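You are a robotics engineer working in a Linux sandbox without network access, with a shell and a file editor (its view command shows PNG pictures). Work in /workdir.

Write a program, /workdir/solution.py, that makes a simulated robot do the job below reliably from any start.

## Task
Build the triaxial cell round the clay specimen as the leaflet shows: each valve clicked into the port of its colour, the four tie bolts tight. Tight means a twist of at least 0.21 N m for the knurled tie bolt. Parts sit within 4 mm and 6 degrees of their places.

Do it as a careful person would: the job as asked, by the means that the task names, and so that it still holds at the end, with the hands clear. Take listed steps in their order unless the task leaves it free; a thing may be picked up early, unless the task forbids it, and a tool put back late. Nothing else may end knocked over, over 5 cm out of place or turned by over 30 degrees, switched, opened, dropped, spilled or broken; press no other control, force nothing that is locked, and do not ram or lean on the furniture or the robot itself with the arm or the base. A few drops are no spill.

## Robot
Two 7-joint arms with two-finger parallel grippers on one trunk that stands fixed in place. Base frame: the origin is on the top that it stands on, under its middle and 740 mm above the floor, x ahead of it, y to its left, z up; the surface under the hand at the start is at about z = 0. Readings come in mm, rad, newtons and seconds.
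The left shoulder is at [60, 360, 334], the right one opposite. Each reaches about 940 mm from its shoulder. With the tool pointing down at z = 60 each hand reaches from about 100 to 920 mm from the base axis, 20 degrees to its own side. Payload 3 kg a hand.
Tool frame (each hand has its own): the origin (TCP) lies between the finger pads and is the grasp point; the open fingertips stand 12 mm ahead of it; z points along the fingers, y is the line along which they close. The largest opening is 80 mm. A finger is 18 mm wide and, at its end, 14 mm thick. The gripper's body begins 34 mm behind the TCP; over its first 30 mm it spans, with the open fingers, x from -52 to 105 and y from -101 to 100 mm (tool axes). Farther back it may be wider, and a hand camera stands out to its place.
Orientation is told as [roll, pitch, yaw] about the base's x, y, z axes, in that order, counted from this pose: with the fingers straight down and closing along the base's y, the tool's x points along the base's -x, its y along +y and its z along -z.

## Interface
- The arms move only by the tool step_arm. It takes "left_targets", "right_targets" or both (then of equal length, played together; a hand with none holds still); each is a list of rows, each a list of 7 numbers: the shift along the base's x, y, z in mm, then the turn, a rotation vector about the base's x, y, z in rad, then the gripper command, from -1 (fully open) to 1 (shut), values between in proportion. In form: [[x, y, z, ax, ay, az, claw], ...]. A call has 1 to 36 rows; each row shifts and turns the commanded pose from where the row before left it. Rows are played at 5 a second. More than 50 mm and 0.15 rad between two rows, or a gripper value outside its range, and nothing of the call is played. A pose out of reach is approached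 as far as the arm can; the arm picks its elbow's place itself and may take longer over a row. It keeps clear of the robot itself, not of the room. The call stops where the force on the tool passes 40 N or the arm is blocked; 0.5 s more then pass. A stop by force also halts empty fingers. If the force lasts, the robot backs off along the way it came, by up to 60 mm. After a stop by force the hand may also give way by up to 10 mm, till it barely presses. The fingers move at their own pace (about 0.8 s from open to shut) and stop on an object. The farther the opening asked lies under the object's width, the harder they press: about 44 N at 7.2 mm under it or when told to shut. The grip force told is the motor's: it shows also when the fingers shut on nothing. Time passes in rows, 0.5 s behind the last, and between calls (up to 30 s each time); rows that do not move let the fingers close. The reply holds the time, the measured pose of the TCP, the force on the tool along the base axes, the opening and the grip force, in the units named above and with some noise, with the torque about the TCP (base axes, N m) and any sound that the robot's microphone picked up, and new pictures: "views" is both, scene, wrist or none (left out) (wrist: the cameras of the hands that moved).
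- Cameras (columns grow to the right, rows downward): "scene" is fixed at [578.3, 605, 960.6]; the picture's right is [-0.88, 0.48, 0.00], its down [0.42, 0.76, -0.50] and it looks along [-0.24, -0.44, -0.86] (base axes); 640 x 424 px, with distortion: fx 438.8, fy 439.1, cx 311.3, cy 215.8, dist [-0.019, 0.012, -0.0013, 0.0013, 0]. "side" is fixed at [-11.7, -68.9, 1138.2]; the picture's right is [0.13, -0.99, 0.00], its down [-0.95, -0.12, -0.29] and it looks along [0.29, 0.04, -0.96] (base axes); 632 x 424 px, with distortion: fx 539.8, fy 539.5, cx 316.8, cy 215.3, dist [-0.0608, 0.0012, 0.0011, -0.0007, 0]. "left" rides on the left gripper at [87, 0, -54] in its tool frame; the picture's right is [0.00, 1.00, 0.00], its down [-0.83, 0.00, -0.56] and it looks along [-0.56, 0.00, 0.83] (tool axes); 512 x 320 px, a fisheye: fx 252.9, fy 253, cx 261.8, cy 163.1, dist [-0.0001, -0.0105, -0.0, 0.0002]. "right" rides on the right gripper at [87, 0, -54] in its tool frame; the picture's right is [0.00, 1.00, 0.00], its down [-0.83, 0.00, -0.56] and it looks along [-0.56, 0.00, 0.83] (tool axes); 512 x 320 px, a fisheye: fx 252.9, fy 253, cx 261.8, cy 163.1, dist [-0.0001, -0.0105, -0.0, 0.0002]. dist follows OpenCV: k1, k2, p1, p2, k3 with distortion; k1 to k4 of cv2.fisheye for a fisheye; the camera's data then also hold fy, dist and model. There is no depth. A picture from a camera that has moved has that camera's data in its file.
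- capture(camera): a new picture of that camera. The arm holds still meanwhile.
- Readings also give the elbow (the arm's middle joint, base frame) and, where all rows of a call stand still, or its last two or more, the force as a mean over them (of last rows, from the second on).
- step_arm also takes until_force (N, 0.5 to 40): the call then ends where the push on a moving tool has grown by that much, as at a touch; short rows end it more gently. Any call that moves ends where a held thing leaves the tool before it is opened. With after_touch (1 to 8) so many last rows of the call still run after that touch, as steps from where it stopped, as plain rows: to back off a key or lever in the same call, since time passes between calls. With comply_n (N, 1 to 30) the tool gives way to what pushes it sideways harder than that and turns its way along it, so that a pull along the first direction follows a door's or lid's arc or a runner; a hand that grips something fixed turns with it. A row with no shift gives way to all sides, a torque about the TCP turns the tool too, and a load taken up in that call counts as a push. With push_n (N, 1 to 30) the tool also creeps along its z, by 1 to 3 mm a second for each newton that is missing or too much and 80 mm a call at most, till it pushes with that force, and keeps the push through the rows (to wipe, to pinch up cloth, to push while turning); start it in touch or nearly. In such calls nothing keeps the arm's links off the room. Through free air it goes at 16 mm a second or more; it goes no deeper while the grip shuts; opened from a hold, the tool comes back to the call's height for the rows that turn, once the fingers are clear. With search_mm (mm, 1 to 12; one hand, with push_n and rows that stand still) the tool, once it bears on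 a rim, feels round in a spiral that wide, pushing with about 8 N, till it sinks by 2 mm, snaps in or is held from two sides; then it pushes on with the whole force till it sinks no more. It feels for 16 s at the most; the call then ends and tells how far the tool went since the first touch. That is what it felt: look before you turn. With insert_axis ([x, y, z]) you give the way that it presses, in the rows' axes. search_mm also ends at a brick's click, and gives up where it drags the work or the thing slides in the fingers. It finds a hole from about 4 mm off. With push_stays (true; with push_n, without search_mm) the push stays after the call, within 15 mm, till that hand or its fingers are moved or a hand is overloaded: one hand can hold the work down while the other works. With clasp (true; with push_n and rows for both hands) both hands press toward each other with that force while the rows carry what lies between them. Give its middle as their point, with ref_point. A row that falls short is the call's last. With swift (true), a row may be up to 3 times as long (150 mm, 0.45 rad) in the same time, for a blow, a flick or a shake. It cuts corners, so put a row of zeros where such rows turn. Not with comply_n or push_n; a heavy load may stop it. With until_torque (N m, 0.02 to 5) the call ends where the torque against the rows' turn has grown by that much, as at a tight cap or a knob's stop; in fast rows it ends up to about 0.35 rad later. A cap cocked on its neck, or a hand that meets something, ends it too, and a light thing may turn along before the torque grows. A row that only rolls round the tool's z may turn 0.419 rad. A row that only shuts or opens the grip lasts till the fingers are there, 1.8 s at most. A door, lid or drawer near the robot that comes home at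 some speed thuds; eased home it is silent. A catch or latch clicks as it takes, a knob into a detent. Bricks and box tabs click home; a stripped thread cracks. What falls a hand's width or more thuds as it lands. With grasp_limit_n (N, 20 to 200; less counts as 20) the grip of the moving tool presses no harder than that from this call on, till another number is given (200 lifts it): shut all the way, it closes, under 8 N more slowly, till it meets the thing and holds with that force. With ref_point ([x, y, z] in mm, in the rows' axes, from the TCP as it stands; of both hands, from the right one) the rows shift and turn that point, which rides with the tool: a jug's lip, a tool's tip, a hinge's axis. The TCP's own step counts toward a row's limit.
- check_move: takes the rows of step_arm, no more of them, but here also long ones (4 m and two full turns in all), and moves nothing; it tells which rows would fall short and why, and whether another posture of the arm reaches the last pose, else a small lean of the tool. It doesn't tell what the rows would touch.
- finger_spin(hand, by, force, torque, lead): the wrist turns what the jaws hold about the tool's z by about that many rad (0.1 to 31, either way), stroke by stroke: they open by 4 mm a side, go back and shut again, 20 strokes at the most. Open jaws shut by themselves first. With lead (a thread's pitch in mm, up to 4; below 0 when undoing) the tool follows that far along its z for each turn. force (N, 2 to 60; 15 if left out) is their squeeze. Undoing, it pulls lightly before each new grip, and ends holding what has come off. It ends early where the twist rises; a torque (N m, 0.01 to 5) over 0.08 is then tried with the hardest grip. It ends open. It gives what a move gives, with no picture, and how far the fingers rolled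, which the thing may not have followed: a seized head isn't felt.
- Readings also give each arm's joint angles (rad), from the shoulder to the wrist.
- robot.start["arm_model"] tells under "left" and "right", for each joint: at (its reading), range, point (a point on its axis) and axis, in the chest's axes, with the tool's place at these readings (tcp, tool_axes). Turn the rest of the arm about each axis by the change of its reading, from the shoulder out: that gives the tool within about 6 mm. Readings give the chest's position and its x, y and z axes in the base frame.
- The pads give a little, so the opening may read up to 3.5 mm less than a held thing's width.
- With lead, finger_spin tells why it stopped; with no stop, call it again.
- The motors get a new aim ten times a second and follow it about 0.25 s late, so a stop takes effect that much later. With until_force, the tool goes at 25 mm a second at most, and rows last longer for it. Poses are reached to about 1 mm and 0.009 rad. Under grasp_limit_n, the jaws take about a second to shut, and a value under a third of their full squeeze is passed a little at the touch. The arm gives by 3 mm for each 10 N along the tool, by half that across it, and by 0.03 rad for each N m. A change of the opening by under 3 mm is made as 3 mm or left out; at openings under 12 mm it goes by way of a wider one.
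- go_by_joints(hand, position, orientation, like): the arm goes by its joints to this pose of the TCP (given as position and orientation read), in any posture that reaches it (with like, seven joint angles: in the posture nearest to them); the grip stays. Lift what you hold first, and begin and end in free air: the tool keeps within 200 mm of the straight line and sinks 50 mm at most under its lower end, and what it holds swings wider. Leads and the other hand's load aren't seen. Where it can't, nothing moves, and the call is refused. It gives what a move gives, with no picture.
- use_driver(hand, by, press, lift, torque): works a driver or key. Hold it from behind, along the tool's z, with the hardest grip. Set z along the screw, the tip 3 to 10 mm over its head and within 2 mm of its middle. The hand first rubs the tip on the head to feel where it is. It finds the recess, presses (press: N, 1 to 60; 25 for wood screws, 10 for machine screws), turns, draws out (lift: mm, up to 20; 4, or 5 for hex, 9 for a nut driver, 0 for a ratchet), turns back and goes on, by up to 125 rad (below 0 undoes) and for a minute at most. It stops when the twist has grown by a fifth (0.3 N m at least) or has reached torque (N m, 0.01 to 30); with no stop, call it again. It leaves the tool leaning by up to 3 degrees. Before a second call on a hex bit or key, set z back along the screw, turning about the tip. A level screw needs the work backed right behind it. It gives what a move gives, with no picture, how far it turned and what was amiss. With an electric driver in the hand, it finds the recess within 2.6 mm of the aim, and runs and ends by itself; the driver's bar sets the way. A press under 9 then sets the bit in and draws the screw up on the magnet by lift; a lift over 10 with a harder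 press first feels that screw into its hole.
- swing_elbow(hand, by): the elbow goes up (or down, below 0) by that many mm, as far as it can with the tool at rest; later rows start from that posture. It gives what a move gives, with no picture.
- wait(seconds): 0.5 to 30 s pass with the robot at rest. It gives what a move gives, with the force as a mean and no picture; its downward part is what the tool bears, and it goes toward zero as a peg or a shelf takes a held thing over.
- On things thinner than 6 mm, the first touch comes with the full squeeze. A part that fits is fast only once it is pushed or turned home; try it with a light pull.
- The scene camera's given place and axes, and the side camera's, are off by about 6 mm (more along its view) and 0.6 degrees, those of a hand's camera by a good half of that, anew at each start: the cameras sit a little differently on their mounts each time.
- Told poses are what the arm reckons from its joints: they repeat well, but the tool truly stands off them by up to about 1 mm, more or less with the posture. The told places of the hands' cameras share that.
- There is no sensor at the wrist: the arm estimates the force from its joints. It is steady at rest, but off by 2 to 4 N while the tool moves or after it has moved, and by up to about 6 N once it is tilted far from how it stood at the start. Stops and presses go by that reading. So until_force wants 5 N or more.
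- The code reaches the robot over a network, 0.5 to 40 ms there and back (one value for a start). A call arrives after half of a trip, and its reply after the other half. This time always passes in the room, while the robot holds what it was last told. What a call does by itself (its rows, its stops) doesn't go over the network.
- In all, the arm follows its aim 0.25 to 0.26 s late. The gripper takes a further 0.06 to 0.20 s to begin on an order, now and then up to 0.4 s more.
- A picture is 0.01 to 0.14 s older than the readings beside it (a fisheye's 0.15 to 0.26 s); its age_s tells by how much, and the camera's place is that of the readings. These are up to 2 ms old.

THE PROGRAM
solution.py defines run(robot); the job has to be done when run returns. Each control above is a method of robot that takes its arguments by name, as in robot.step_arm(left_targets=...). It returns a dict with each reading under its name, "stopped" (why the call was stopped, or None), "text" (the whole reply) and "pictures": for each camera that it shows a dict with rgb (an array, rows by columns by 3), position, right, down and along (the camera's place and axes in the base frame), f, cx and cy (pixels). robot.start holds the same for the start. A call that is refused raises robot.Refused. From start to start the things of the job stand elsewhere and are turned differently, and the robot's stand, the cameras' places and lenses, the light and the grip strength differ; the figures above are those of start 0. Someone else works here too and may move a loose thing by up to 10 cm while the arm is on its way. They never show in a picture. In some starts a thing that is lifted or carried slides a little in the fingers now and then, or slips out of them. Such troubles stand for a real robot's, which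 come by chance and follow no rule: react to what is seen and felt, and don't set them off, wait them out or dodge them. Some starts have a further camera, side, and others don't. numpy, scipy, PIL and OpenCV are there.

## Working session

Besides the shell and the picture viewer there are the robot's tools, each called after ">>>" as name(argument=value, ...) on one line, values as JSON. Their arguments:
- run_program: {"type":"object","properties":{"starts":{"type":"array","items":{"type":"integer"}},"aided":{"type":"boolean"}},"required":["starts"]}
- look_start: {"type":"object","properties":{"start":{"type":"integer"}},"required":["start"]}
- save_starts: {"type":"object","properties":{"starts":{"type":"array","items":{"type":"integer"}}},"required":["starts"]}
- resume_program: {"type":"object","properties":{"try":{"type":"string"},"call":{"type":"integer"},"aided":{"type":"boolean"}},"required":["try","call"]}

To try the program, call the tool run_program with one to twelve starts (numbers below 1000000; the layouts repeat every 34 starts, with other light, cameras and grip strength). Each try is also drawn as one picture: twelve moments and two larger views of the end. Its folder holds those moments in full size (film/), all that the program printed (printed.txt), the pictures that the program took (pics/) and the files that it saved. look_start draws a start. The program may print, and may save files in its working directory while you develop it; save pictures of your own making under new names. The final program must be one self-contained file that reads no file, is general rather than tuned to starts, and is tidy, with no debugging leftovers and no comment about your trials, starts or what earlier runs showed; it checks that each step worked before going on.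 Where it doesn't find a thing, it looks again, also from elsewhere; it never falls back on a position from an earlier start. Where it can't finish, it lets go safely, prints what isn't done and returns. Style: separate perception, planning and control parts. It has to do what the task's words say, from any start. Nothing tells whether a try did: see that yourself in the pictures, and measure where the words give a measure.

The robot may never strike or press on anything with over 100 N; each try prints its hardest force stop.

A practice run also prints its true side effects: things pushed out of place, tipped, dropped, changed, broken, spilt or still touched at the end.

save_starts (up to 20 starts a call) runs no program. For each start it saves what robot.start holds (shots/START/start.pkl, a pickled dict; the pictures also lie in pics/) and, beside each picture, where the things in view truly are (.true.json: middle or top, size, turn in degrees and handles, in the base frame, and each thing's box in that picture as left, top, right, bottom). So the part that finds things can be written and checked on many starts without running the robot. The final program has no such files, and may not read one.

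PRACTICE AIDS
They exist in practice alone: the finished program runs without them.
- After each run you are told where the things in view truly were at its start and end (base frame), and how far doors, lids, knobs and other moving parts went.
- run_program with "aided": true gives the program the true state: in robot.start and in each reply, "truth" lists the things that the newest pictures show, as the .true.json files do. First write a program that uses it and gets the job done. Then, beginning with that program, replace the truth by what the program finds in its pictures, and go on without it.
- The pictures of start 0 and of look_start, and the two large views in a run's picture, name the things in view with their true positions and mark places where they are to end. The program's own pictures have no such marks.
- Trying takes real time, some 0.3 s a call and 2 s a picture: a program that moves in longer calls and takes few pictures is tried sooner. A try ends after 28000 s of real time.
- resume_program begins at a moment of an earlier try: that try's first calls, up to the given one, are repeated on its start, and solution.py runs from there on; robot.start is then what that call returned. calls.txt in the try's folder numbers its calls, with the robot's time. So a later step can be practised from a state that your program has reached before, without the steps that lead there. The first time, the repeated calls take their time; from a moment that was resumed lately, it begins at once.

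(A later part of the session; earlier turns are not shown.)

```bash
cd /workdir; cat src/f_plan.py; cat dev/hooks.py; cat tmp/x.py; cat dev/edit.py
```

```text
def load_spheres(name, held):
    """Spheres round a part that the tool holds at the pose held."""
    kind = kind_of(name)
    if kind == "plate":
        parts = [beads([x, -46, 10], [x, 46, 10], 14, 1.3) for x in (-46, -15, 15, 46)]
    elif kind == "ring":
        parts = [np.c_[circle(43, 2.5, 16), np.full(16, 4.5)]]
    elif kind == "chamber":
        parts = [beads([0, 0, 46], [0, 0, 94], 48), np.c_[circle(38, 9, 16), np.full(16, 10)]]
    else:
        parts = []
        for radius, bottom, top in TURNED[kind]:
            if top - bottom >= 2 * radius:
                parts.append(beads([0, 0, bottom + radius], [0, 0, top - radius], radius * 1.2, 1.5))
            else:
                half = (top - bottom) / 2
                parts.append(np.c_[circle(radius - half, bottom + half, 8), np.full(8, half + 1)])
    spheres = np.vstack(parts)
    return np.c_[held(spheres[:, :3]), spheres[:, 3]]


def robot_solids(chain):
    """The foot and column that an arm stands on."""
    foot = Pose([*chain.shoulder[:2], 0])
    shapes = [Solid.cylinder(72, 0, 80), Solid.cylinder(60, 0, 300), Solid.block((-160, 15), (-95, 95), (0, 18)),
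              Solid.block((-145, 15), (-72, 72), (0, 85)), Solid.block((-115, 10), (-60, 60), (0, 120))]
    return [s.at(foot) for s in shapes]


def keep_out(chain):
    """Spheres round an arm's foot, which the robot does not let a hand enter."""
    return np.array([vec(chain.shoulder[:2], z, 103) for z in (73, 102, 131)])


MAST = [Solid.cylinder(46, 0, 85), Solid.block((-118, 74), (-30, 30), (80, 110)),
        Solid.cylinder(21, 0, 1000).at(Pose([-4, 0, 100], turn(-EY * 0.212)))]


class Room:
    """Tells how near one arm comes to everything else.  Gaps are capped at FAR."""

    FAR = 60.0
    LINK_MARGIN = 18.0

    def __init__(self, chain, other, other_spheres, solids, shunned):
        self.chain, self.shunned = chain, shunned
        self.own = robot_solids(chain)
        self.solids = solids + MAST + robot_solids(other)
        self.other = np.vstack([other_spheres, beads(other.shoulder * [1, 1, 0.2], other.shoulder, 56, 1.2)])
        self.other[self.other[:, 3] > 40, 3] += self.LINK_MARGIN
        self.feet = [keep_out(chain), keep_out(other)]

    def gaps(self, centres, radii, solids):
        """Each sphere's distance from the solids."""
        gaps = np.full(centres.shape[:-1], self.FAR)
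        radii = np.broadcast_to(radii, gaps.shape)
        low, high = (np.moveaxis(centres, -1, 0) + sign * (radii + self.FAR) for sign in (-1, 1))
        lowest, highest = low.reshape(3, -1).min(1, initial=np.inf), high.reshape(3, -1).max(1, initial=-np.inf)
        for solid in solids:
            extent = np.abs(solid.pose.R) @ (solid.half + solid.rounding * vec(1, 1, 0))
            first, last = solid.pose.p - extent, solid.pose.p + extent
            if (lowest < last).all() and (highest > first).all():
                near = (low[2] < last[2]) & (low[0] < last[0]) & (high[0] > first[0]) & (low[1] < last[1]) & (high[1] > first[1])
                gaps[near] = np.minimum(gaps[near], solid.distance(centres[near]) - radii[near])
        return gaps

    def from_spheres(self, centres, radii, groups):
        """Each sphere's distance from groups of other spheres."""
        gaps = np.full(centres.shape[:-1], self.FAR)
        radii = np.broadcast_to(radii, gaps.shape)
        for group in groups:
            where, size = group[:, :3], group[:, 3]
            low, high = (where - size[:, None]).min(0) - self.FAR, (where + size[:, None]).max(0) + self.FAR
            near = ((centres + radii[..., None] > low) & (centres - radii[..., None] < high)).all(-1)
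            if near.any():
                gaps[near] = np.minimum(gaps[near], (cdist(centres[near], where) - size).min(1) - radii[near])
        return gaps

    def tool_gaps(self, p, R, carried):
        """Gaps (..., n) of the carried spheres at tool poses, whatever the posture."""
        centres = carried[:, :3] @ np.swapaxes(R, -1, -2) + p[..., None, :]
        return np.minimum(self.gaps(centres, carried[:, 3], self.solids + self.own),
                          2 * self.from_spheres(centres, carried[:, 3], self.feet))

    def arm_gaps(self, q, carried):
        """Gaps (..., n) of the links' spheres, then of the carried ones."""
        chain = self.chain
        centres = chain.spheres(q, carried)
        radii = vec(chain.links[:, 3], carried[:, 3])
        link = vec(chain.link_of, np.full(len(carried), 6))
        gaps = np.minimum(self.gaps(centres, radii, self.solids), self.from_spheres(centres, radii, [self.other]))
        gaps = np.minimum(gaps, 2 * self.from_spheres(centres, radii, self.feet))
        gaps[..., link == 0] = np.maximum(gaps[..., link == 0], self.FAR)
        outer, far = link >= 3, (link >= 4) & (radii > 12)
        gaps[..., outer] = np.minimum(gaps[..., outer], self.gaps(centres[..., outer, :], radii[outer], self.own))
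        for k in np.flatnonzero(link <= 2):
            apart = norm(centres[..., far, :] - centres[..., k, None, :]) - radii[far] - radii[k]
            gaps[..., far] = np.minimum(gaps[..., far], apart + 10)
        lifted = np.flatnonzero(radii > 8)
        gaps[..., lifted] = np.minimum(gaps[..., lifted], centres[..., lifted, 2] - radii[lifted])
        return gaps, centres[..., 2] - radii


def ease(gaps, radii):
    """One figure for a set of gaps, in which fingers need less room than links.

    15 is comfortable and 3 is the least that will do.
    """
    return (gaps * np.interp(radii, [5, 12, 25, 45], [3.5, 1.5, 1.3, 0.6])).min(-1)


def crowding(clearance):
    return np.where(clearance < 3, np.inf, np.maximum(18 - clearance, 0) ** 2 / 25)


def between(way, count):
    """Positions and rotations at count steps along each leg of a way of poses."""
    p, R = [way[0].p], [way[0].R]
    share = np.arange(1, count + 1)[:, None] / count
    for a, b in zip(way, way[1:]):
        twist = a.twist_to(b)
        p.extend(a.p + share * twist[:3])
        R.extend(turn(share * twist[3:]) @ a.R)
    return np.array(p), np.array(R)


# A way is a list of tool poses joined by straight moves.  It is entered at its last pose.
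Option = namedtuple("Option", "cost way note")
Plan = namedtuple("Plan", "cost hand option entry inner")


def follow(room, q, p, R, carried):
    """Costs of running through the poses (n, steps) from postures q, and the last postures."""
    chain = room.chain
    radii = vec(chain.links[:, 3], carried[:, 3])
    cost, worst = np.zeros(len(q)), np.full(len(q), np.inf)
    q = q.copy()
    for k in range(p.shape[1]):
        live = np.flatnonzero(np.isfinite(cost))
        moved = chain.track(q[live], p[live, k], R[live, k])
        slack = chain.slack(moved)
        sound = (slack > 0.04) & (np.abs(moved - q[live]).max(-1) < 0.6) & (moved[:, 3] > 0.62)
        sound &= norm(chain.forward(moved)[0] - p[live, k]) < 1.5
        q[live] = moved
        worst[live] = np.minimum(worst[live], ease(room.arm_gaps(moved, carried)[0], radii))
        strain = 25 * np.maximum(0.3 - slack, 0) ** 2 + 6 * np.maximum(1.0 - moved[:, 3], 0) ** 2
        cost[live] = np.where(sound & (worst[live] >= 3), np.maximum(cost[live], strain), np.inf)
    return cost + crowding(worst), q


def same_pose(pose, p, R):
    return (norm(p - pose.p) < 12) & (np.abs(R - pose.R).max((-1, -2)) < 0.12)


def best_ways(room, hand, options, carried, now, steps=4, enough=3):
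    """The cheapest options with postures for them, best first."""
    chain = room.chain
    if not options:
        return []
    p, R = map(np.array, zip(*(between(o.way, steps) for o in options)))
    own_cost = np.array([o.cost for o in options])
    bound = own_cost + crowding(ease(room.tool_gaps(p, R, carried), carried[:, 3]).min(-1))
    order = [k for k in np.argsort(bound, kind="stable") if np.isfinite(bound[k])]
    plans = []
    for first in range(0, len(order), 12):
        batch = np.array(order[first:first + 12])
        if len(plans) >= enough and plans[0].cost < bound[batch[0]] + 1.5:
            break
        which, inner = chain.postures(p[batch, 0], R[batch, 0])
        keep = chain.slack(inner) > 0.04
        which, inner = batch[which[keep]], inner[keep]
        if not len(inner):
            continue
        cost, entry = follow(room, inner, p[which], R[which], carried)
        middle = (chain.low + chain.high) / 2
        cost += own_cost[which] + 0.25 * np.abs(entry - now).max(-1) + 0.1 * norm(entry - now)
        cost += 0.15 * ((inner - middle)[:, [0, 2, 4]] ** 2).sum(-1)
        for posture in room.shunned:
            cost += 8 * (np.minimum(norm(entry - posture), norm(inner - posture)) < 0.7)
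            cost += 4 * same_pose(chain.pose(posture), p[which], R[which]).any(-1)
        for k in np.unique(which):
            best = min(np.flatnonzero(which == k), key=cost.__getitem__)
            if np.isfinite(cost[best]):
                plans.append(Plan(cost[best], hand, options[k], entry[best], inner[best]))
        plans.sort(key=lambda plan: plan.cost)
    return plans


class Router:
    """Finds postures that lead from one posture to another by straight joint moves.

    The tool keeps well away from everything where it can, and near upright if asked.
    """

    # Tries, gap to keep, height to keep and lean allowed, from generous to tight.
    STAGES = ((40, 35, 160, 0.35), (80, 25, 120, 0.7), (500, 15, 60, 1.5))

    def __init__(self, room, start, goal, carried, upright, rng):
        self.room, self.chain, self.carried, self.upright, self.rng = room, room.chain, carried, upright, rng
        self.ends = np.array([start, goal])
        self.end_gaps, self.end_heights = (np.min(v, -1) for v in room.arm_gaps(self.ends, carried))
        self.end_lean = self.lean(self.ends).max()

    def lean(self, q):
        return angle_between(self.chain.forward(q)[1][..., 2], -EZ)

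    def advance(self, a, b, stage):
        """The farthest posture that is come to on the way from a to b."""
        _, margin, floor, lean = stage
        q = np.linspace(a, b, int(np.abs(b - a).max() / 0.04) + 3)
        gaps, heights = self.room.arm_gaps(q, self.carried)
        away = np.abs(q[:, None] - self.ends).max(-1)
        fits = gaps.min(-1) >= np.minimum(margin, (self.end_gaps - 2 + 50 * away).min(-1))
        fits &= heights.min(-1) >= np.minimum(floor, (self.end_heights - 8 + 120 * away).min(-1))
        fits &= self.lean(q) < self.end_lean + lean + (0 if self.upright else 0.6)
        return b if fits.all() else q[max(fits.argmin() - 3, 0)]

    def sample(self, near):
        """A random posture, mostly with the tool higher and more upright than in posture near."""
        rng, chain = self.rng, self.chain
        q = near + rng.normal(0, rng.uniform(0.1, 0.7), 7)
        if rng.uniform() < 0.7:
            raised = chain.forward(near)[0] + vec(rng.normal(0, 70, 2), rng.uniform(0, 250))
            for share in (0.25, 0.5, 1.0):
                p, R = chain.forward(q)
                q = chain.track(q, p + share * (raised - p), turn(share * np.cross(R[:, 2], -EZ)) @ R, 1)
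        return np.clip(q, chain.low + 0.08, chain.high - 0.08)

    def connect(self, stage):
        """Grows a tree of paths from either end until the two meet."""
        trees = [[[end]] for end in self.ends]

        def nearest(tree, q):
            return min(tree, key=lambda path: norm(path[-1] - q))

        grown = trees[0][0]
        for k in range(stage[0]):
            met = nearest(trees[1 - k % 2], grown[-1])
            if self.advance(grown[-1], met[-1], stage) is met[-1]:
                return grown + met[::-1] if k % 2 == 0 else met + grown[::-1]
            tree = trees[1 - k % 2]
            pool = tree if self.rng.uniform() < 0.7 else trees[k % 2]
            target = self.sample(pool[self.rng.integers(len(pool))][-1])
            grown = nearest(tree, target)
            step = self.advance(grown[-1], target, stage)
            if norm(step - grown[-1]) > 0.1:
                grown = grown + [step]
                tree.append(grown)
        return None

    def shortened(self, path, stage):
        """The path without needless corners, and with the others cut as far as they can be."""
        k = 1
        while k < len(path) - 1:
            before, corner, after = path[k - 1:k + 2]
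            middle = (before + after) / 2
            for share in (1.0, 0.7, 0.4, 0.0):
                cut = corner + share * (middle - corner)
                if self.advance(before, cut, stage) is cut and self.advance(cut, after, stage) is after:
                    break
            path[k:k + 1] = [] if share == 1.0 else [cut]
            k += share != 1.0
        return path

    def route(self):
        """The postures after the start, or None."""
        for stage in self.STAGES:
            path = self.connect(stage)
            if path:
                return self.shortened(self.shortened(path, stage), stage)[1:]
        return None


def legs(chain, start, goal):
    """A straight joint move, cut into pieces in which the tool goes nearly straight."""
    p = chain.forward(np.linspace(start, goal, 9))[0]
    bulge = norm(p - np.linspace(p[0], p[-1], 9)).max()
    if bulge < 90 and p[:, 2].min() > min(p[0, 2], p[-1, 2]) - 25 and np.abs(goal - start)[:6].max() < 1.6:
        return [goal]
    middle = (start + goal) / 2
    return legs(chain, start, middle) + legs(chain, middle, goal)


# ---- development hooks (not part of the final file) ----
import pickle,time,re,traceback,sys
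np.set_printoptions(precision=2,suppress=True,linewidth=170)
LOG=open('log.txt','w'); SHOTS=[]; G={}
def log(*a):
    print(f"[{G['rig'].reply.get('clock',0):6.1f}]" if 'rig' in G else '',*a,file=LOG,flush=True)
def print(*a,**k): __import__('builtins').print(*a,**k) if k else log('>>',*a)
_look=Rig.look
def _look2(s,arm):
    cap=s.robot.capture; box={}
    class P:
        def __getattr__(_,k): return getattr(real,k)
        def capture(_,**k): box['r']=cap(**k); return box['r']
    real=s.robot; s.robot=P()
    try: v=_look(s,arm)
    finally: s.robot=real
    r=box['r']; v.truth=r.get('truth'); v.index=len(SHOTS)
    SHOTS.append(dict(cam=arm.hand,tag=sys._getframe(1).f_code.co_name,pic=r['pictures'][arm.hand],truth=r.get('truth'),state={k:x for k,x in s.reply.items() if k not in('pictures','text','arm_model','truth')},
       things={n:(p.p,p.R) for n,p in s.things.items()},loads={h:(a.load,a.held.p,a.held.R) for h,a in s.arms.items() if a.load},corr=(arm.eye.correction.p,arm.eye.correction.R),white=arm.eye.white,calibrated=arm.eye.calibrated))
    return v
Rig.look=_look2
_rinit=Rig.__init__
def _rinit2(s,robot): _rinit(s,robot); G['rig']=s
Rig.__init__=_rinit2
def dump(robot):
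    pickle.dump(SHOTS,open('shots.pkl','wb')); pickle.dump({k:v for k,v in G.get('start',robot.start).items() if k!='pictures'},open('start.pkl','wb'))
    rig=G['rig']; pickle.dump(dict(things={n:(p.p,p.R) for n,p in rig.things.items()},eyes={h:(a.eye.correction.p,a.eye.correction.R,a.eye.white) for h,a in rig.arms.items()}),open('end.pkl','wb'))
_run=run
def run(robot):
    t=time.time()
    try: _run(robot)
    except (Exception,Budget): log(traceback.format_exc())
    try:
        T={}
        for cam in('scene','side','left','right'):
            try: r=robot.capture(camera=cam)
            except Exception: continue
            for x in r.get('truth') or []: T[x['name'],tuple(x['centre'])]=x
        pickle.dump(list(T.values()),open('truth_end.pkl','wb'))
    finally: log('real',round(time.time()-t),'cpu',round(time.process_time())); dump(robot)
NAMES={'cell base':'base','porous stone':'stone','clay specimen':'specimen','specimen top cap':'cap','seal ring':'ring','clear chamber':'chamber','top plate':'plate','loading piston':'piston','piston anvil':'anvil','knurled tie bolt':'bolt',**{f'{c} valve':f'valve {c}' for c in COLOURS}}
def terr(n,pose,T):
    if not T: return ''
    k=n if n in NAMES.values() else kind_of(n)
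    mid=vec(0,-24,22) if n=='base' else vec(0,0,23) if n=='plate' else vec(0,0,TURNED[kind_of(n)][-1][2]/2) if kind_of(n) in TURNED else vec(0,0,0)
    c=[(pose(mid)-t['centre'],t) for t in T if NAMES.get(t['name'])==k]
    if not c: return 'no truth'
    e,t=min(c,key=lambda x:norm(x[0]))
    return f"err {e.round(1)} tilt {np.degrees(angle_between(pose.axis,EZ)):.1f}/{t['tilt']}"+(f" yaw {np.degrees(wrap(pose.yaw-np.radians(t['yaw']),np.pi/2)):.1f}" if n in('base','plate') else '')
def extra(l):
    s=' | '.join(x for x in l['text'].split('\n') if x.strip() and not x.startswith(('head pan','left_','right_','chest','clock','left joints','right joints')))
    return re.sub(r'stops so far: [^|]*','',s).replace('stopped in row','@').replace("the force on the tool changed by as much as was asked; the commanded pose now lies on the row's line, as far along as the tool got",'touch')[:300]
def state(a):
    l=a.rig.reply; h=a.hand
    return f"{h[0].upper()} p={l[h+'_position']} F={l[h+'_wrist_force']} Tz={l[h+'_ft_torque'][2]} w={l[h+'_width']} g={l[h+'_gripper_force']}"
_call=Arm.call
def _call2(s,control,**k):
    try: r=_call(s,control,**k)
    except Trouble as t: log('   refused',t); raise
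    e=extra(r).strip(' |')
    if e or any(x in k for x in('until_force','until_torque','push_n','grasp_limit_n')): log('   ',control,{a:b for a,b in k.items() if not a.endswith('targets') and a not in('like','position','orientation','hand')},state(s),e)
    return r
Arm.call=_call2
def traced(cls,name,after=None):
    f=getattr(cls,name)
    def g(s,*a,**k):
        if not after: log('==',name,*[x for x in a if isinstance(x,(str,int,float))])
        r=f(s,*a,**k)
        if after: log('  ',name,after(s,r,*a,**k))
        return r
    g.title=name; setattr(cls,name,g)
_measure=measure
def measure(views,name,guess,*a,**k):
    r=_measure(views,name,guess,*a,**k); who=sys._getframe(1).f_code.co_name
    if who not in('find','calibrate','measure_held','measure_around'): log('   measure',who,name,f'#{views[0].index} q{r.quality:.2f} n{r.seen} moved',(r.pose.p-guess.p).round(1),terr(name,r.pose,views[0].truth))
    return r
_ma=measure_around
def measure_around(views,name,guess):
    r=_ma(views,name,guess)
    if len(views)<12: log('   around',name,f'#{views[0].index} q{r.quality:.2f} n{r.seen} moved',(r.pose.p-guess.p).round(1),terr(name,r.pose,views[0].truth))
    return r
_mh=measure_held
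def measure_held(view,name,held):
    r=_mh(view,name,held); log('   held',name,f'#{view.index} q{r.quality:.2f} n{r.seen} moved',held.twist_to(r.pose)*vec(1,1,1,57,57,57),terr(name,view.tool*r.pose,view.truth),'before',terr(name,view.tool*held,view.truth)); return r
_find=find
def find(views,name,*a,**k):
    r=_find(views,name,*a,**k)
    if len(views)<12 or r is None: log('   find',name,r and r.p,r and terr(name,r,views[0].truth))
    return r
traced(Workshop,'calibrate',lambda s,f,arm:f"{arm.hand} q{f.quality:.2f} {f.pose.p} {np.degrees(f.pose.yaw):.2f} {arm.eye.correction.p} {np.degrees(rotvec_of(arm.eye.correction.R))}")
# snapshots for resuming
SNAPS=[]
def freeze(x):
    if isinstance(x,Pose): return ('Pose',x.p,x.R)
    if isinstance(x,Arm): return x.hand
    if isinstance(x,(Grip,WayOut)): return (type(x).__name__,*map(freeze,x))
    if isinstance(x,dict): return {k:freeze(v) for k,v in x.items()}
    if isinstance(x,list): return [freeze(v) for v in x]
    return x
def thaw(x):
    if isinstance(x,tuple) and x and isinstance(x[0],str): return globals()[x[0]](*map(thaw,x[1:]))
    if isinstance(x,dict): return {k:thaw(v) for k,v in x.items()}
    if isinstance(x,list): return [thaw(v) for v in x]
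    return x
def snapshot(j,title):
    SNAPS.append(freeze(dict(clock=j.rig.reply.get('clock',0),title=title,things=j.things,job={k:v for k,v in vars(j).items() if k not in('rig','things','arms')},
      arms={a.hand:dict(arm={k:v for k,v in vars(a).items() if k not in('rig','robot','chain','eye','hand')},eye=dict(vars(a.eye),mounts=a.eye.mounts[-3:])) for a in j.arms})))
    pickle.dump(SNAPS,open('snaps.pkl','wb'))
def restore(j,s):
    s=thaw(s); j.things.update(s['things']); vars(j).update(s['job']); j.able=j.arms
    for a in j.arms: vars(a).update(s['arms'][a.hand]['arm']); vars(a.eye).update(s['arms'][a.hand]['eye'])
_persist=Builder.persist
def _persist2(j,step,*a,**k):
    snapshot(j,' '.join([getattr(step,'title',step.__name__),*map(str,a)]))
    try: return _persist(j,step,*a,**k)
    except Trouble: raise
    except Exception: log(traceback.format_exc()); raise
Builder.persist=_persist2
class Resumed:
    def __init__(s,robot,d):
        s._r=robot; s.start={**pickle.load(open(d+'/start.pkl','rb')),**robot.start,'pictures':{}}
    def __getattr__(s,k): return getattr(s._r,k)
def resume(pattern,clock,first,prepare=None):
    global _run
    import glob
    d=sorted(glob.glob('/workdir/runs/'+pattern))[-1]
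    def go(robot):
        j=Builder(Resumed(robot,d)); G['start']=j.rig.robot.start
        if prepare: prepare(j,d)
        else: restore(j,[s for s in pickle.load(open(d+'/snaps.pkl','rb')) if abs(s['clock']-clock)<0.06][-1])
        if callable(first): return first(j)
        steps=j.steps(); steps=steps[[t for t,_ in steps].index(first):]
        for t,s in steps: s()
        log('all done'); j.stand_back()
    _run=go
class Budget(BaseException): pass
LIMIT=dict(clock=2900,real=5400); T0=time.time()
_call3=Arm.call
def _call4(s,control,**k):
    if s.rig.reply.get('clock',0)>LIMIT['clock'] or time.time()-T0>LIMIT['real']: raise Budget('out of budget')
    return _call3(s,control,**k)
Arm.call=_call4
# watch the stack and the base
W={}
_call5=Arm.call
def _call6(s,control,**k):
    r=_call5(s,control,**k); T=r.get('truth') or []
    b=[t for t in T if t['name']=='cell base']; c=[t for t in T if t['name']=='specimen top cap' and 138<t['centre'][2]<148]
    if b and c:
        b,c=b[0],c[0]; y=np.radians(b['yaw']); ax=np.array(b['centre'][:2])+24*np.array([-np.sin(y),np.cos(y)])
        now=dict(cap=np.array(c['centre'][:2])-ax,yaw=c['yaw']-b['yaw'],base=ax,byaw=b['yaw'],tilt=(b['tilt'],c['tilt']),t=r['clock'])
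        if not W or norm(now['cap']-W['cap'])>1.45 or abs((now['yaw']-W['yaw']+180)%360-180)>2.5 or norm(ax-W['base'])>1.45 or abs(now['byaw']-W['byaw'])>1.5 or now['tilt']!=W['tilt']:
            rows=k.get(s.hand+'_targets'); log('!! stack',{a:np.round(x,1).tolist() for a,x in now.items() if a!='t'},'last seen',W.get('seen'),control,rows and np.sum(rows,0)[:6].round(2),'by',' < '.join(f.name for f in traceback.extract_stack()[::-1][1:9] if f.name not in('g','play','shift')),state(s)); W.update(now)
        W['seen']=r['clock']
    return r
Arm.call=_call6
traced(Workshop,'calibrate',lambda s,f,arm:f"{arm.hand} q{f.quality:.2f} {f.pose.p} {np.degrees(f.pose.yaw):.2f} {arm.eye.correction.p} {np.degrees(rotvec_of(arm.eye.correction.R))}")
traced(Workshop,'reach_for',lambda s,r,n,f,a: f"{n} {f.__name__} {r[1].hand} cost {r[1].cost:.1f} own {r[1].option.cost:.1f} park {r[1].parked[0]} able {[a.hand for a in s.able]}")
traced(Workshop,'laying_plan',lambda s,p,a: f"{p.hand} cost {p.cost:.1f} at {p.option.way[0].p}")
for n in('fit_valve','set_aside','stack','hand_over','insert_bolt','run_down','draw_tight','fit_piston','fit_anvil','seek','recover','shove'): traced(Builder,n)
traced(Builder,'draw_tight',lambda s,r,*a,**k:f'angle {r:.2f} z {s.things[a[0]].p[2]:.1f} '+str([(t['centre'],t['yaw']) for t in s.rig.reply.get('truth') or [] if t['name'].startswith('knur')]))
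traced(Builder,'lower',lambda s,r,arm,tool,*a,**k:f'short {r:.1f} end off {(arm.pose(arm.held.p)-tool(arm.held.p)).round(1)} end {arm.pose(arm.held.p).round(1)}')
traced(Builder,'dab',lambda s,r,*a,**k:f'in at {r}')
traced(Arm,'starts_thread',lambda s,r,*a:f'{r} {state(s)}')
traced(Arm,'wind',lambda a,r,*x:f'{r[0]:.2f} {r[1]} '+str([(t['centre'][2],t['yaw']) for t in a.rig.reply.get('truth') or [] if t['name'].startswith('knur')]))
traced(Builder,'press',lambda s,r,arm,tool,*a:f'{r} {state(arm)} short {arm.pose.p[2]-tool.p[2]:.1f}')
traced(Builder,'inspect',lambda s,r,n,view,*a:f'{n} ok')
traced(Builder,'gauge',lambda s,r,arm,*a:f'{r:.1f} held {arm.held.p}')
def sub(f,a,b,n=1):
    f='/workdir/'+f; s=open(f).read(); assert s.count(a)>=1,(f,a); assert n==0 or s.count(a)==n,(f,a,s.count(a)); open(f,'w').write(s.replace(a,b))
def cut(f,a,b,new):
    f='/workdir/'+f; s=open(f).read(); i=s.index(a); k=s.index(b,i); open(f,'w').write(s[:i]+new+s[k:])
```

```bash
cd /workdir; ls runs | tail -12; grep -n '!! stack' runs/060_*/log.txt | grep -v 'last seen None' | cut -c1-330 | head -30; cat dev/f.sh; cat dev/t_held.py
```

```text
060_start35
060_start36
060_start41
060_start42
060_start48
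060_start62
060_start65
060_start66
060_start67
060_start72
060_start73
060_start74
runs/060_start41/log.txt:217:[1089.4] !! stack {'cap': [0.6, -1.4], 'yaw': 161.0, 'base': [431.4, 163.4], 'byaw': -77.0, 'tilt': [0, 1]} last seen 1088.4 step_arm [ 0.29 -0.36  0.01 -0.03  0.01 -0.  ] by glide < settle < stack < persist < _persist2 L p=[432.7, 162.5, 151.9] F=[-0.9, -1.4, -1.0] Tz=-0.07 w=37.5 g=28.7
runs/060_start41/log.txt:220:[1094.1] !! stack {'cap': [0.6, -0.4], 'yaw': 161.0, 'base': [431.4, 163.4], 'byaw': -77.0, 'tilt': [0, 0]} last seen 1093.0 step_arm [0. 0. 0. 0. 0. 0.] by set_opening < let_go < release < stack < persist < _persist2 L p=[432.5, 163.3, 148.7] F=[-1.1, -0.8, 0.0] Tz=0.04 w=47.5 g=0.1
runs/060_start41/log.txt:461:[1918.8] !! stack {'cap': [-0.5, 1.0], 'yaw': 162.0, 'base': [431.5, 164.0], 'byaw': -78.0, 'tilt': [0, 0]} last seen 1917.0 step_arm [ 0.   0.   0.   0.  -0.  -0.7] by roll < draw_tight < persist < _persist2 < tighten L p=[482.8, 130.7, 195.7] F=[-1.5, -0.8, -0.9] Tz=0.2 w=27.2 g=29.1
runs/060_start41/log.txt:482:[1970.5] !! stack {'cap': [-0.5, -1.0], 'yaw': 161.0, 'base': [430.5, 164.0], 'byaw': -78.0, 'tilt': [0, 0]} last seen 1968.6 step_arm [ 0.   0.   0.   0.  -0.  -0.7] by roll < draw_tight < persist < _persist2 < tighten L p=[396.9, 112.7, 195.5] F=[0.4, 2.7, -0.2] Tz=0.34 w=28.0 g=29.0
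runs/060_start41/log.txt:520:[2067.4] !! stack {'cap': [0.4, -0.6], 'yaw': 161.0, 'base': [428.6, 164.6], 'byaw': -79.0, 'tilt': [0, 0]} last seen 2065.6 step_arm [ 0.   0.   0.   0.   0.  -0.7] by roll < draw_tight < persist < _persist2 < tighten L p=[377.0, 198.2, 196.2] F=[-4.8, 0.8, 2.1] Tz=0.31 w=28.0 g=29.2
runs/060_start41/log.txt:543:[2114.3] !! stack {'cap': [-0.6, 0.8], 'yaw': 162.0, 'base': [429.6, 162.2], 'byaw': -80.0, 'tilt': [0, 0]} last seen 2112.4 step_arm [ 0.   0.   0.  -0.   0.  -0.7] by roll < draw_tight < persist < _persist2 < tighten L p=[394.5, 111.6, 195.8] F=[-1.5, -3.6, -1.0] Tz=0.44 w=28.0 g=28.5
runs/060_start42/log.txt:180:[ 795.1] !! stack {'cap': [0.2, 1.4], 'yaw': -159.0, 'base': [332.8, -128.4], 'byaw': 10.0, 'tilt': [0, 0]} last seen 793.6 step_arm [0. 0. 0. 0. 0. 0.] by set_opening < let_go < release < stack < persist < _persist2 R p=[333.0, -127.4, 148.9] F=[0.3, -0.2, 0.3] Tz=-0.05 w=48.2 g=0.0
runs/060_start42/log.txt:375:[1466.4] !! stack {'cap': [0.2, 0.4], 'yaw': -159.0, 'base': [332.8, -126.4], 'byaw': 10.0, 'tilt': [0, 0]} last seen 1463.5 step_arm [ 0.    0.    0.    0.   -0.01 -4.4 ] by roll < run_down < persist < _persist2 < tighten < run L p=[282.2, -90.7, 199.6] F=[-1.6, 1.0, 1.1] Tz=0.05 w=27.1 g=36.1
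runs/060_start42/log.txt:470:[1743.2] !! stack {'cap': [-0.7, 0.2], 'yaw': -159.0, 'base': [332.7, -126.2], 'byaw': 8.0, 'tilt': [0, 0]} last seen 1741.4 step_arm [ 0.   0.   0.   0.   0.  -0.7] by roll < draw_tight < persist < _persist2 < tighten L p=[295.4, -175.5, 196.4] F=[-0.1, 1.8, 2.3] Tz=0.33 w=28.1 g=35.5
runs/060_start42/log.txt:503:[1822.4] !! stack {'cap': [-0.7, 0.2], 'yaw': -159.0, 'base': [332.7, -124.2], 'byaw': 8.0, 'tilt': [0, 0]} last seen 1821.2 step_arm [ 0.   0.   0.   0.   0.  -1.3] by roll < wind < draw_tight < persist L p=[283.0, -87.2, 196.1] F=[0.1, 1.6, 0.2] Tz=-0.02 w=27.1 g=36.0
runs/060_start48/log.txt:461:[1831.1] !! stack {'cap': [0.2, -0.1], 'yaw': 188.0, 'base': [352.8, 163.1], 'byaw': -97.0, 'tilt': [0, 0]} last seen 1829.2 step_arm [ 0.   0.   0.   0.  -0.  -0.7] by roll < draw_tight < persist < _persist2 < tighten L p=[389.8, 114.7, 196.8] F=[-2.4, 0.9, 3.2] Tz=-0.01 w=27.3 g=35.3
runs/060_start48/log.txt:540:[2041.2] !! stack {'cap': [1.2, 0.3], 'yaw': 188.0, 'base': [351.8, 161.7], 'byaw': -98.0, 'tilt': [0, 0]} last seen 2039.5 step_arm [ 0.    0.    0.    0.01 -0.   -1.3 ] by roll < wind < draw_tight < persist R p=[303.3, 127.0, 196.0] F=[-1.3, -3.1, 2.4] Tz=-0.01 w=27.1 g=35.9
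runs/060_start48/log.txt:584:[2157.2] !! stack {'cap': [1.4, 1.2], 'yaw': 189.0, 'base': [352.6, 160.8], 'byaw': -100.0, 'tilt': [0, 0]} last seen 2155.9 step_arm [0. 0. 0. 0. 0. 0.] by set_opening < grasp < strokes < draw_tight < persist R p=[302.2, 125.5, 195.7] F=[-2.9, -4.5, 3.8] Tz=0.24 w=27.7 g=36.3
runs/060_start62/log.txt:178:[ 765.2] !! stack {'cap': [-0.3, 0.1], 'yaw': -120.0, 'base': [251.3, 92.9], 'byaw': 4.0, 'tilt': [0, 0]} last seen 764.1 step_arm [0. 0. 0. 0. 0. 0.] by set_opening < let_go < release < stack < persist < _persist2 R p=[252.0, 94.1, 148.3] F=[-0.7, -0.3, -0.8] Tz=-0.03 w=48.2 g=0.1
runs/060_start62/log.txt:279:[ 987.8] !! stack {'cap': [-4.3, 2.1], 'yaw': -122.0, 'base': [251.3, 92.9], 'byaw': 4.0, 'tilt': [0, 0]} last seen 985.5 step_arm [ -0.18   0.41 -10.     0.     0.     0.  ] by feel < lower < dab < catch_thread R p=[291.5, 140.9, 203.8] F=[-0.4, -3.2, -1.2] Tz=0.12 w=28.1 g=21.8
runs/060_start62/log.txt:454:[1651.7] !! stack {'cap': [-4.7, 2.0], 'yaw': -122.0, 'base': [252.7, 92.0], 'byaw': 3.0, 'tilt': [0, 0]} last seen 1650.7 step_arm [ 0.   0.   0.   0.   0.  -0.5] by roll < wind < draw_tight < persist R p=[299.1, 51.5, 196.2] F=[-2.0, -2.8, 5.2] Tz=-0.37 w=28.1 g=44.4
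runs/060_start62/log.txt:571:[1936.2] !! stack {'cap': [-4.7, 2.0], 'yaw': -123.0, 'base': [251.7, 93.0], 'byaw': 3.0, 'tilt': [0, 1]} last seen 1933.6 step_arm [ -1.67   1.42 -16.16   0.     0.     0.  ] by feel < lower < fit_piston < persist L p=[250.2, 94.3, 258.9] F=[3.3, -3.3, -2.6] Tz=0.14 w=11.9 g=44.3
runs/060_start62/log.txt:575:[1939.3] !! stack {'cap': [-4.7, 2.0], 'yaw': -123.0, 'base': [251.7, 93.0], 'byaw': 3.0, 'tilt': [0, 0]} last seen 1937.4 step_arm [ 0.   0.  95.5  0.   0.   0. ] by glide < leave < recover < persist < _persist2 L p=[248.6, 95.8, 354.4] F=[1.1, -1.9, -0.1] Tz=-0.01 w=11.9 g=43.9
runs/060_start62/log.txt:651:[2078.7] !! stack {'cap': [-5.7, 2.0], 'yaw': -123.0, 'base': [251.7, 94.0], 'byaw': 3.0, 'tilt': [0, 1]} last seen 2076.3 step_arm [ -0.56   0.69 -15.12   0.     0.     0.  ] by feel < lower < fit_piston < persist L p=[250.4, 94.7, 258.7] F=[2.2, -2.8, 1.6] Tz=0.0 w=11.9 g=44.0
runs/060_start62/log.txt:656:[2082.0] !! stack {'cap': [-5.7, 2.0], 'yaw': -123.0, 'base': [251.7, 94.0], 'byaw': 3.0, 'tilt': [0, 0]} last seen 2080.0 step_arm [ 0.   0.  95.7  0.   0.   0. ] by glide < leave < recover < empty_hands < stand_back L p=[249.4, 96.4, 354.8] F=[1.0, -1.1, 0.6] Tz=0.13 w=11.9 g=44.6
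runs/060_start66/log.txt:477:[1974.0] !! stack {'cap': [0.9, 0.2], 'yaw': 13.0, 'base': [395.1, 182.8], 'byaw': 7.0, 'tilt': [0, 0]} last seen 1972.7 step_arm [0. 0. 0. 0. 0. 0.] by set_opening < grasp < strokes < draw_tight < persist R p=[434.7, 231.6, 196.0] F=[4.1, 4.7, -1.3] Tz=0.22 w=27.8 g=29.1
runs/060_start66/log.txt:554:[2188.8] !! stack {'cap': [-0.5, -0.9], 'yaw': 13.0, 'base': [396.5, 183.9], 'byaw': 6.0, 'tilt': [0, 0]} last seen 2186.9 step_arm [ 0.   0.   0.   0.  -0.  -0.7] by roll < draw_tight < persist < _persist2 < tighten R p=[436.1, 232.0, 195.8] F=[-0.4, -1.9, 0.3] Tz=0.62 w=28.1 g=28.8
runs/060_start66/log.txt:618:[2369.4] !! stack {'cap': [0.1, -0.9], 'yaw': 14.0, 'base': [395.9, 185.9], 'byaw': 5.0, 'tilt': [0, 0]} last seen 2367.5 step_arm [ 0.   0.   0.  -0.   0.  -0.7] by roll < draw_tight < persist < _persist2 < tighten R p=[349.5, 222.5, 195.7] F=[-2.0, -5.7, -0.9] Tz=0.67 w=27.3 g=29.2
runs/060_start67/log.txt:494:[1893.6] !! stack {'cap': [1.0, -0.7], 'yaw': 18.0, 'base': [388.0, 166.7], 'byaw': -93.0, 'tilt': [0, 0]} last seen 1891.7 step_arm [ 0.   0.   0.  -0.   0.  -0.7] by roll < draw_tight < persist < _persist2 < tighten L p=[340.9, 123.5, 194.8] F=[-5.2, -4.0, 3.0] Tz=0.3 w=28.1 g=30.2
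runs/060_start73/log.txt:233:[1107.7] !! stack {'cap': [0.1, 0.1], 'yaw': 223.0, 'base': [337.9, 37.9], 'byaw': -95.0, 'tilt': [0, 0]} last seen 1106.6 step_arm [0. 0. 0. 0. 0. 0.] by set_opening < let_go < release < stack < persist < _persist2 L p=[338.1, 37.8, 147.3] F=[-0.1, -0.3, 0.0] Tz=0.05 w=48.0 g=0.0
runs/060_start73/log.txt:358:[1527.5] !! stack {'cap': [0.1, 2.1], 'yaw': 224.0, 'base': [337.9, 37.9], 'byaw': -95.0, 'tilt': [0, 0]} last seen 1526.0 step_arm [ 0.    0.    0.   -0.17 -0.05 -1.19] by roll < starts_thread < is_fast < dab < catch_thread L p=[298.8, 87.9, 201.6] F=[2.9, -2.6, 3.8] Tz=0.0 w=27.4 g=20.0
runs/060_start74/log.txt:194:[ 877.1] !! stack {'cap': [1.0, 0.2], 'yaw': -178.0, 'base': [271.0, 110.8], 'byaw': 88.0, 'tilt': [0, 0]} last seen 875.0 step_arm [ 0.27  0.32 -5.12  0.    0.    0.  ] by feel < lower < stack < persist L p=[272.7, 111.3, 148.5] F=[0.4, 1.4, 1.1] Tz=-0.02 w=37.3 g=29.3
runs/060_start74/log.txt:362:[1282.9] !! stack {'cap': [1.0, -0.3], 'yaw': -178.0, 'base': [270.0, 112.3], 'byaw': 87.0, 'tilt': [0, 0]} last seen 1281.7 step_arm [0. 0. 0. 0. 0. 0.] by set_opening < grasp < strokes < run_down < persist < _persist2 L p=[312.8, 65.8, 201.4] F=[-0.7, -1.9, -0.3] Tz=-0.06 w=27.6 g=37.3
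runs/060_start74/log.txt:435:[1698.7] !! stack {'cap': [1.0, 0.7], 'yaw': -178.0, 'base': [270.0, 110.3], 'byaw': 87.0, 'tilt': [0, 0]} last seen 1697.6 step_arm [0. 0. 0. 0. 0. 0.] by set_opening < grasp < strokes < draw_tight < persist R p=[228.7, 156.6, 196.6] F=[0.1, 2.7, 2.0] Tz=0.02 w=27.8 g=37.0
#!/bin/bash
# usage: f.sh run from to [width]
grep -v "grasp_limit\|best_for_either [lrN]\|measure refit" /workdir/runs/$1/log.txt | awk -F'[][]' -v a=$2 -v b=$3 '$2>=a && $2<=b' | sed 's/step_arm //; s/until_force/uf/; s/  */ /g' | cut -c1-${4:-170}
from off2 import *
import re,sys,collections
src=open('/workdir/tmp/src_060/d3_find.py').read(); old=src[src.index('def measure_held'):src.index('def calibrate')].replace('def measure_held','def old_held'); exec(old)
NAMES={'porous stone':'stone','clay specimen':'specimen','specimen top cap':'cap','seal ring':'ring','clear chamber':'chamber','top plate':'plate','loading piston':'piston','piston anvil':'anvil','knurled tie bolt':'bolt',**{f'{c} valve':'valve' for c in COLOURS}}
def terr(n,pose,T):
    k=kind_of(n); mid=vec(0,0,23) if n=='plate' else vec(0,0,TURNED[k][-1][2]/2)
    c=[(pose(mid)-t['centre'],t) for t in T if NAMES.get(t['name'])==k]
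    if not c: return None
    e,t=min(c,key=lambda x:norm(x[0])); return norm(e),abs(np.degrees(angle_between(pose.axis,EZ))-t['tilt'])
res=collections.defaultdict(list)
for d in sorted(glob.glob('/workdir/runs/'+sys.argv[1])):
    try: r=Run(d.split('/')[-1])
    except Exception: continue
    for i,s in enumerate(r.S):
        if s['tag'] in('aim','hand_over') and s['cam'] in s['loads'] and s['truth']:
            n,p,R=s['loads'][s['cam']]; held=Pose(p,R)
            if kind_of(n) in('bolt','piston') and held.axis[2]<-0.9: continue
            v=r.view(i); a,b=old_held(v,n,held),measure_held(v,n,held); ea,eb=terr(n,v.tool*a.pose,s['truth']),terr(n,v.tool*b.pose,s['truth'])
            if ea is None: continue
            res[kind_of(n)].append((*ea,*eb))
            if abs(ea[0]-eb[0])>1 or abs(ea[1]-eb[1])>2 or eb[0]>2.6 or 50>eb[1]>4: print(d[-12:],i,n,f'old {ea[0]:.1f} {ea[1]:.1f} q{a.quality:.2f} n{a.seen} new {eb[0]:.1f} {eb[1]:.1f} q{b.quality:.2f} n{b.seen} prior',np.round(terr(n,v.tool*held,s['truth']),1),flush=True)
for k,x in res.items(): print(k,len(x),np.mean(x,0).round(2),np.max(x,0).round(1))
```

```bash
cd /workdir; dev/f.sh 060_start62 975 996 230; echo; dev/f.sh 060_start62 1915 1945 200; cat dev/off2.py; grep -n "def swung" -A12 src/g_moves.py; grep -n "def aligned" -A14 src/g_moves.py; grep -n "def likeliest_spot" -A16 src/g_moves.py
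```

```text
[ 975.1] {'uf': 6.0} R p=[290.4, 141.8, 354.0] F=[-1.0, -0.7, -0.7] Tz=0.03 w=28.1 g=44.3 
[ 975.1] lower short 0.1 end off [0.3 0.5 0.1] end [291.2 142.3 169.6]
[ 975.1] dab in at [ 0.27 0.59 -0. ]
[ 977.8] {'uf': 10} R p=[290.2, 141.7, 306.6] F=[0.3, -0.7, -1.3] Tz=0.09 w=28.1 g=43.5 
[ 977.8] lower short -0.2 end off [-0.3 -0.1 -0.2] end [290.8 142.2 122.2]
[ 980.5] {'uf': 10} R p=[290.8, 142.0, 261.2] F=[0.4, 0.0, -0.5] Tz=0.15 w=28.1 g=44.2 
[ 980.5] lower short 0.9 end off [ 0.1 -0.1 0.9] end [291.4 142.3 76.8]
[ 983.2] {'uf': 10} R p=[291.3, 142.1, 213.1] F=[-0.2, -0.7, -2.3] Tz=0.03 w=28.1 g=43.9 
[ 983.2] lower short -0.6 end off [ 0.5 0.1 -0.6] end [291.9 142.6 28.7]
[ 987.8] {'uf': 6.0} R p=[291.5, 140.9, 203.8] F=[-0.4, -3.2, -1.2] Tz=0.12 w=28.1 g=21.8 @ 7 (right hand): touch
[ 987.8] !! stack {'cap': [-4.3, 2.1], 'yaw': -122.0, 'base': [251.3, 92.9], 'byaw': 4.0, 'tilt': [0, 0]} last seen 985.5 [ -0.18 0.41 -10. 0. 0. 0. ] by feel < lower < dab < catch_thread R p=[291.5, 140.9, 203.8] F=[-0.4, -3.2, -
[ 987.8] lower short 1.3 end off [ 0.7 -0.9 1.3] end [292.1 141.6 19.4]
[ 991.6] starts_thread True R p=[291.6, 141.2, 203.6] F=[2.3, -0.4, -9.8] Tz=0.11 w=28.1 g=22.0
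[ 991.6] dab in at [ 0.65 -0.89 0.01]
[ 994.6] == insert_bolt bolt 3

[1916.9] held piston #112 q0.80 n82 moved [-0.05 -0. -0.04 0.01 0. -0. ] err [-2.4 0.6 0. ] tilt 0.1/1 before err [-2.4 0.6 -0. ] tilt 0.1/1
[1916.9] around plate #112 q0.90 n167 moved [0.1 0.1 0. ] err [-0.5 0.3 0. ] tilt 0.0/0 yaw -0.7
[1921.7] {'uf': 7} L p=[262.6, 93.5, 312.7] F=[2.2, -0.9, 0.7] Tz=0.11 w=11.9 g=44.5 @ 13 (left hand): touch
[1921.7] lower short -0.1 end off [-0.3 -0.2 -0.1] end [262.2 93.1 206.9]
[1922.5] gauge 0.4 held [ -0.04 -0.76 106.2 ]
[1927.8] {'uf': 6.0} L p=[250.9, 93.6, 310.1] F=[-1.6, -0.1, 1.0] Tz=0.01 w=11.9 g=44.6 @ 8 (left hand): touch
[1927.8] lower short 3.4 end off [-1.8 0.1 3.4] end [249.7 93.4 203.9]
[1927.8] dab in at [-1.78 0.05 -0. ]
[1936.2] {'uf': 6} L p=[250.2, 94.3, 258.9] F=[3.3, -3.3, -2.6] Tz=0.14 w=11.9 g=44.3 @ 10 (left hand): touch
[1936.2] !! stack {'cap': [-4.7, 2.0], 'yaw': -123.0, 'base': [251.7, 93.0], 'byaw': 3.0, 'tilt': [0, 1]} last seen 1933.6 [ -1.67 1.42 -16.16 0. 0. 0. ] by feel < lower < fit_piston < persist L p=[25
[1936.2] lower short 4.2 end off [ 1.4 -1.3 4.3] end [252.6 91.4 152.8]
[1936.2] >> Trouble: the piston does not reach the cap's recess.
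[1936.2] == recover
[1939.3] !! stack {'cap': [-4.7, 2.0], 'yaw': -123.0, 'base': [251.7, 93.0], 'byaw': 3.0, 'tilt': [0, 0]} last seen 1937.4 [ 0. 0. 95.5 0. 0. 0. ] by glide < leave < recover < persist < _persist2 L p=
[1940.4] == fit_piston piston
[1943.1] held piston #113 q0.84 n83 moved [-0.04 0.14 -0.02 -0.02 -0. -0. ] err [-2.3 0.3 -1. ] tilt 0.1/1 before err [-2.4 0.2 -1. ] tilt 0.1/1
[1943.1] around plate #113 q0.89 n157 moved [-0.4 -0.1 0. ] err [-0.9 0.3 0. ] tilt 0.0/0 yaw -0.7
from off import *
def P(t): return Pose(*t)
class Run:
    def __init__(s,pat):
        s.d=d=sorted(glob.glob('/workdir/runs/'+pat))[-1]
        s.S=pickle.load(open(d+'/shots.pkl','rb')); s.st=pickle.load(open(d+'/start.pkl','rb')); e=pickle.load(open(d+'/end.pkl','rb'))
        s.things={n:P(t) for n,t in e['things'].items()}
        s.chains={h:Chain(s.st,h) for h in('left','right')}; s.eyes={h:Eye() for h in s.chains}
        for x in s.S: s.eyes[x['cam']].note(s.tool(x),x['pic'])
        for h,y in s.eyes.items(): y.correction=P(e['eyes'][h][:2]); y.white=e['eyes'][h][2]; y.calibrated=True
        s.fixed=MAST+robot_solids(s.chains['left'])+robot_solids(s.chains['right'])
    def tool(s,x,h=None):
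        z=x['state']; h=h or x['cam']; return Pose(z[h+'_position'],Rotation.from_euler('xyz',z[h+'_orientation']).as_matrix()@TOOL_DOWN)
    def view(s,i):
        x=s.S[i]; h=x['cam']; z=x['state']; v=View(x['pic'],s.eyes[h],z[h+'_width'],arm_spheres(s.chains,z,h)).behind(s.fixed)
        v.truth=x['truth']; v.things={n:P(t) for n,t in x['things'].items() if n!='unseen'}; v.loads={h:(l[0],Pose(l[1],l[2])) for h,l in x['loads'].items()}; v.hand=h; v.i=i; return v
    def truth(s,idx):
        T={}
        for i in idx:
            for t in s.S[i]['truth'] or []: T[(t['name'],tuple(t['centre']))]=t
        return list(T.values())
382:def swung(pose, pivot, point, by):
383-    """The pose turned about a pivot, so that a point which rides with it is shifted by that much."""
384-    R = turn_onto(point - pivot, point + by - pivot)
385-    return Pose(pivot + R @ (pose.p - pivot), R @ pose.R)
386-
387-
388-def likeliest_spot(misses, spread, catch=1.0):
389-    """Where to try next for a hole that lies within spread (x, y) of nought and was missed at those spots."""
390-    spots = grid(*np.outer(spread, np.linspace(-4, 4, 33)), 0)[:, :2]
391-    belief = np.exp(-norm(spots / spread) ** 1.5)
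392-    for miss in misses:
393-        belief *= 0.03 + ramp(norm(spots - miss), 0.6 * catch, 1.4 * catch)
394-    return spots[(ramp(cdist(spots, spots), 1.4 * catch, 0.6 * catch) @ belief).argmax()]
327:def aligned(tool, held, point, axis=EZ, square_to=None):
328-    """The pose near that tool pose which sets a held part on a point and along an axis.
329-
330-    With square_to, its sides also come parallel to that yaw.
331-    """
332-    R = turn_onto(tool.R @ held.axis, axis) @ tool.R
333-    if square_to is not None:
334-        R = turn(EZ * wrap(square_to - bearing(R @ held.R[:, 0]), np.pi / 2)) @ R
335-    return Pose(point - R @ held.p, R)
336-
337-
338-def screwed(tool, angle):
339-    """The poses that an upright tool goes through as it turns clockwise by an angle, the last one first."""
340-    return [tool.nudged(vec(0, 0, 0, 0, 0, -share * angle)) for share in ((1, 2 / 3, 1 / 3, 0) if angle else (0,))]
341-
388:def likeliest_spot(misses, spread, catch=1.0):
389-    """Where to try next for a hole that lies within spread (x, y) of nought and was missed at those spots."""
390-    spots = grid(*np.outer(spread, np.linspace(-4, 4, 33)), 0)[:, :2]
391-    belief = np.exp(-norm(spots / spread) ** 1.5)
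392-    for miss in misses:
393-        belief *= 0.03 + ramp(norm(spots - miss), 0.6 * catch, 1.4 * catch)
394-    return spots[(ramp(cdist(spots, spots), 1.4 * catch, 0.6 * catch) @ belief).argmax()]
395-
396-
397-Stroke = namedtuple("Stroke", "angle opening")
398-
399-
400-def winding_options(head, angles):
401-    """Ways to come down on a bolt's head and to turn it by strokes."""
402-    options = []
403-    for yaw, angle in itertools.product(YAWS[::2], angles):
404-        way = screwed(Pose.tool(head, yaw), angle) + [Pose.tool(head + 45 * EZ, yaw)]
```

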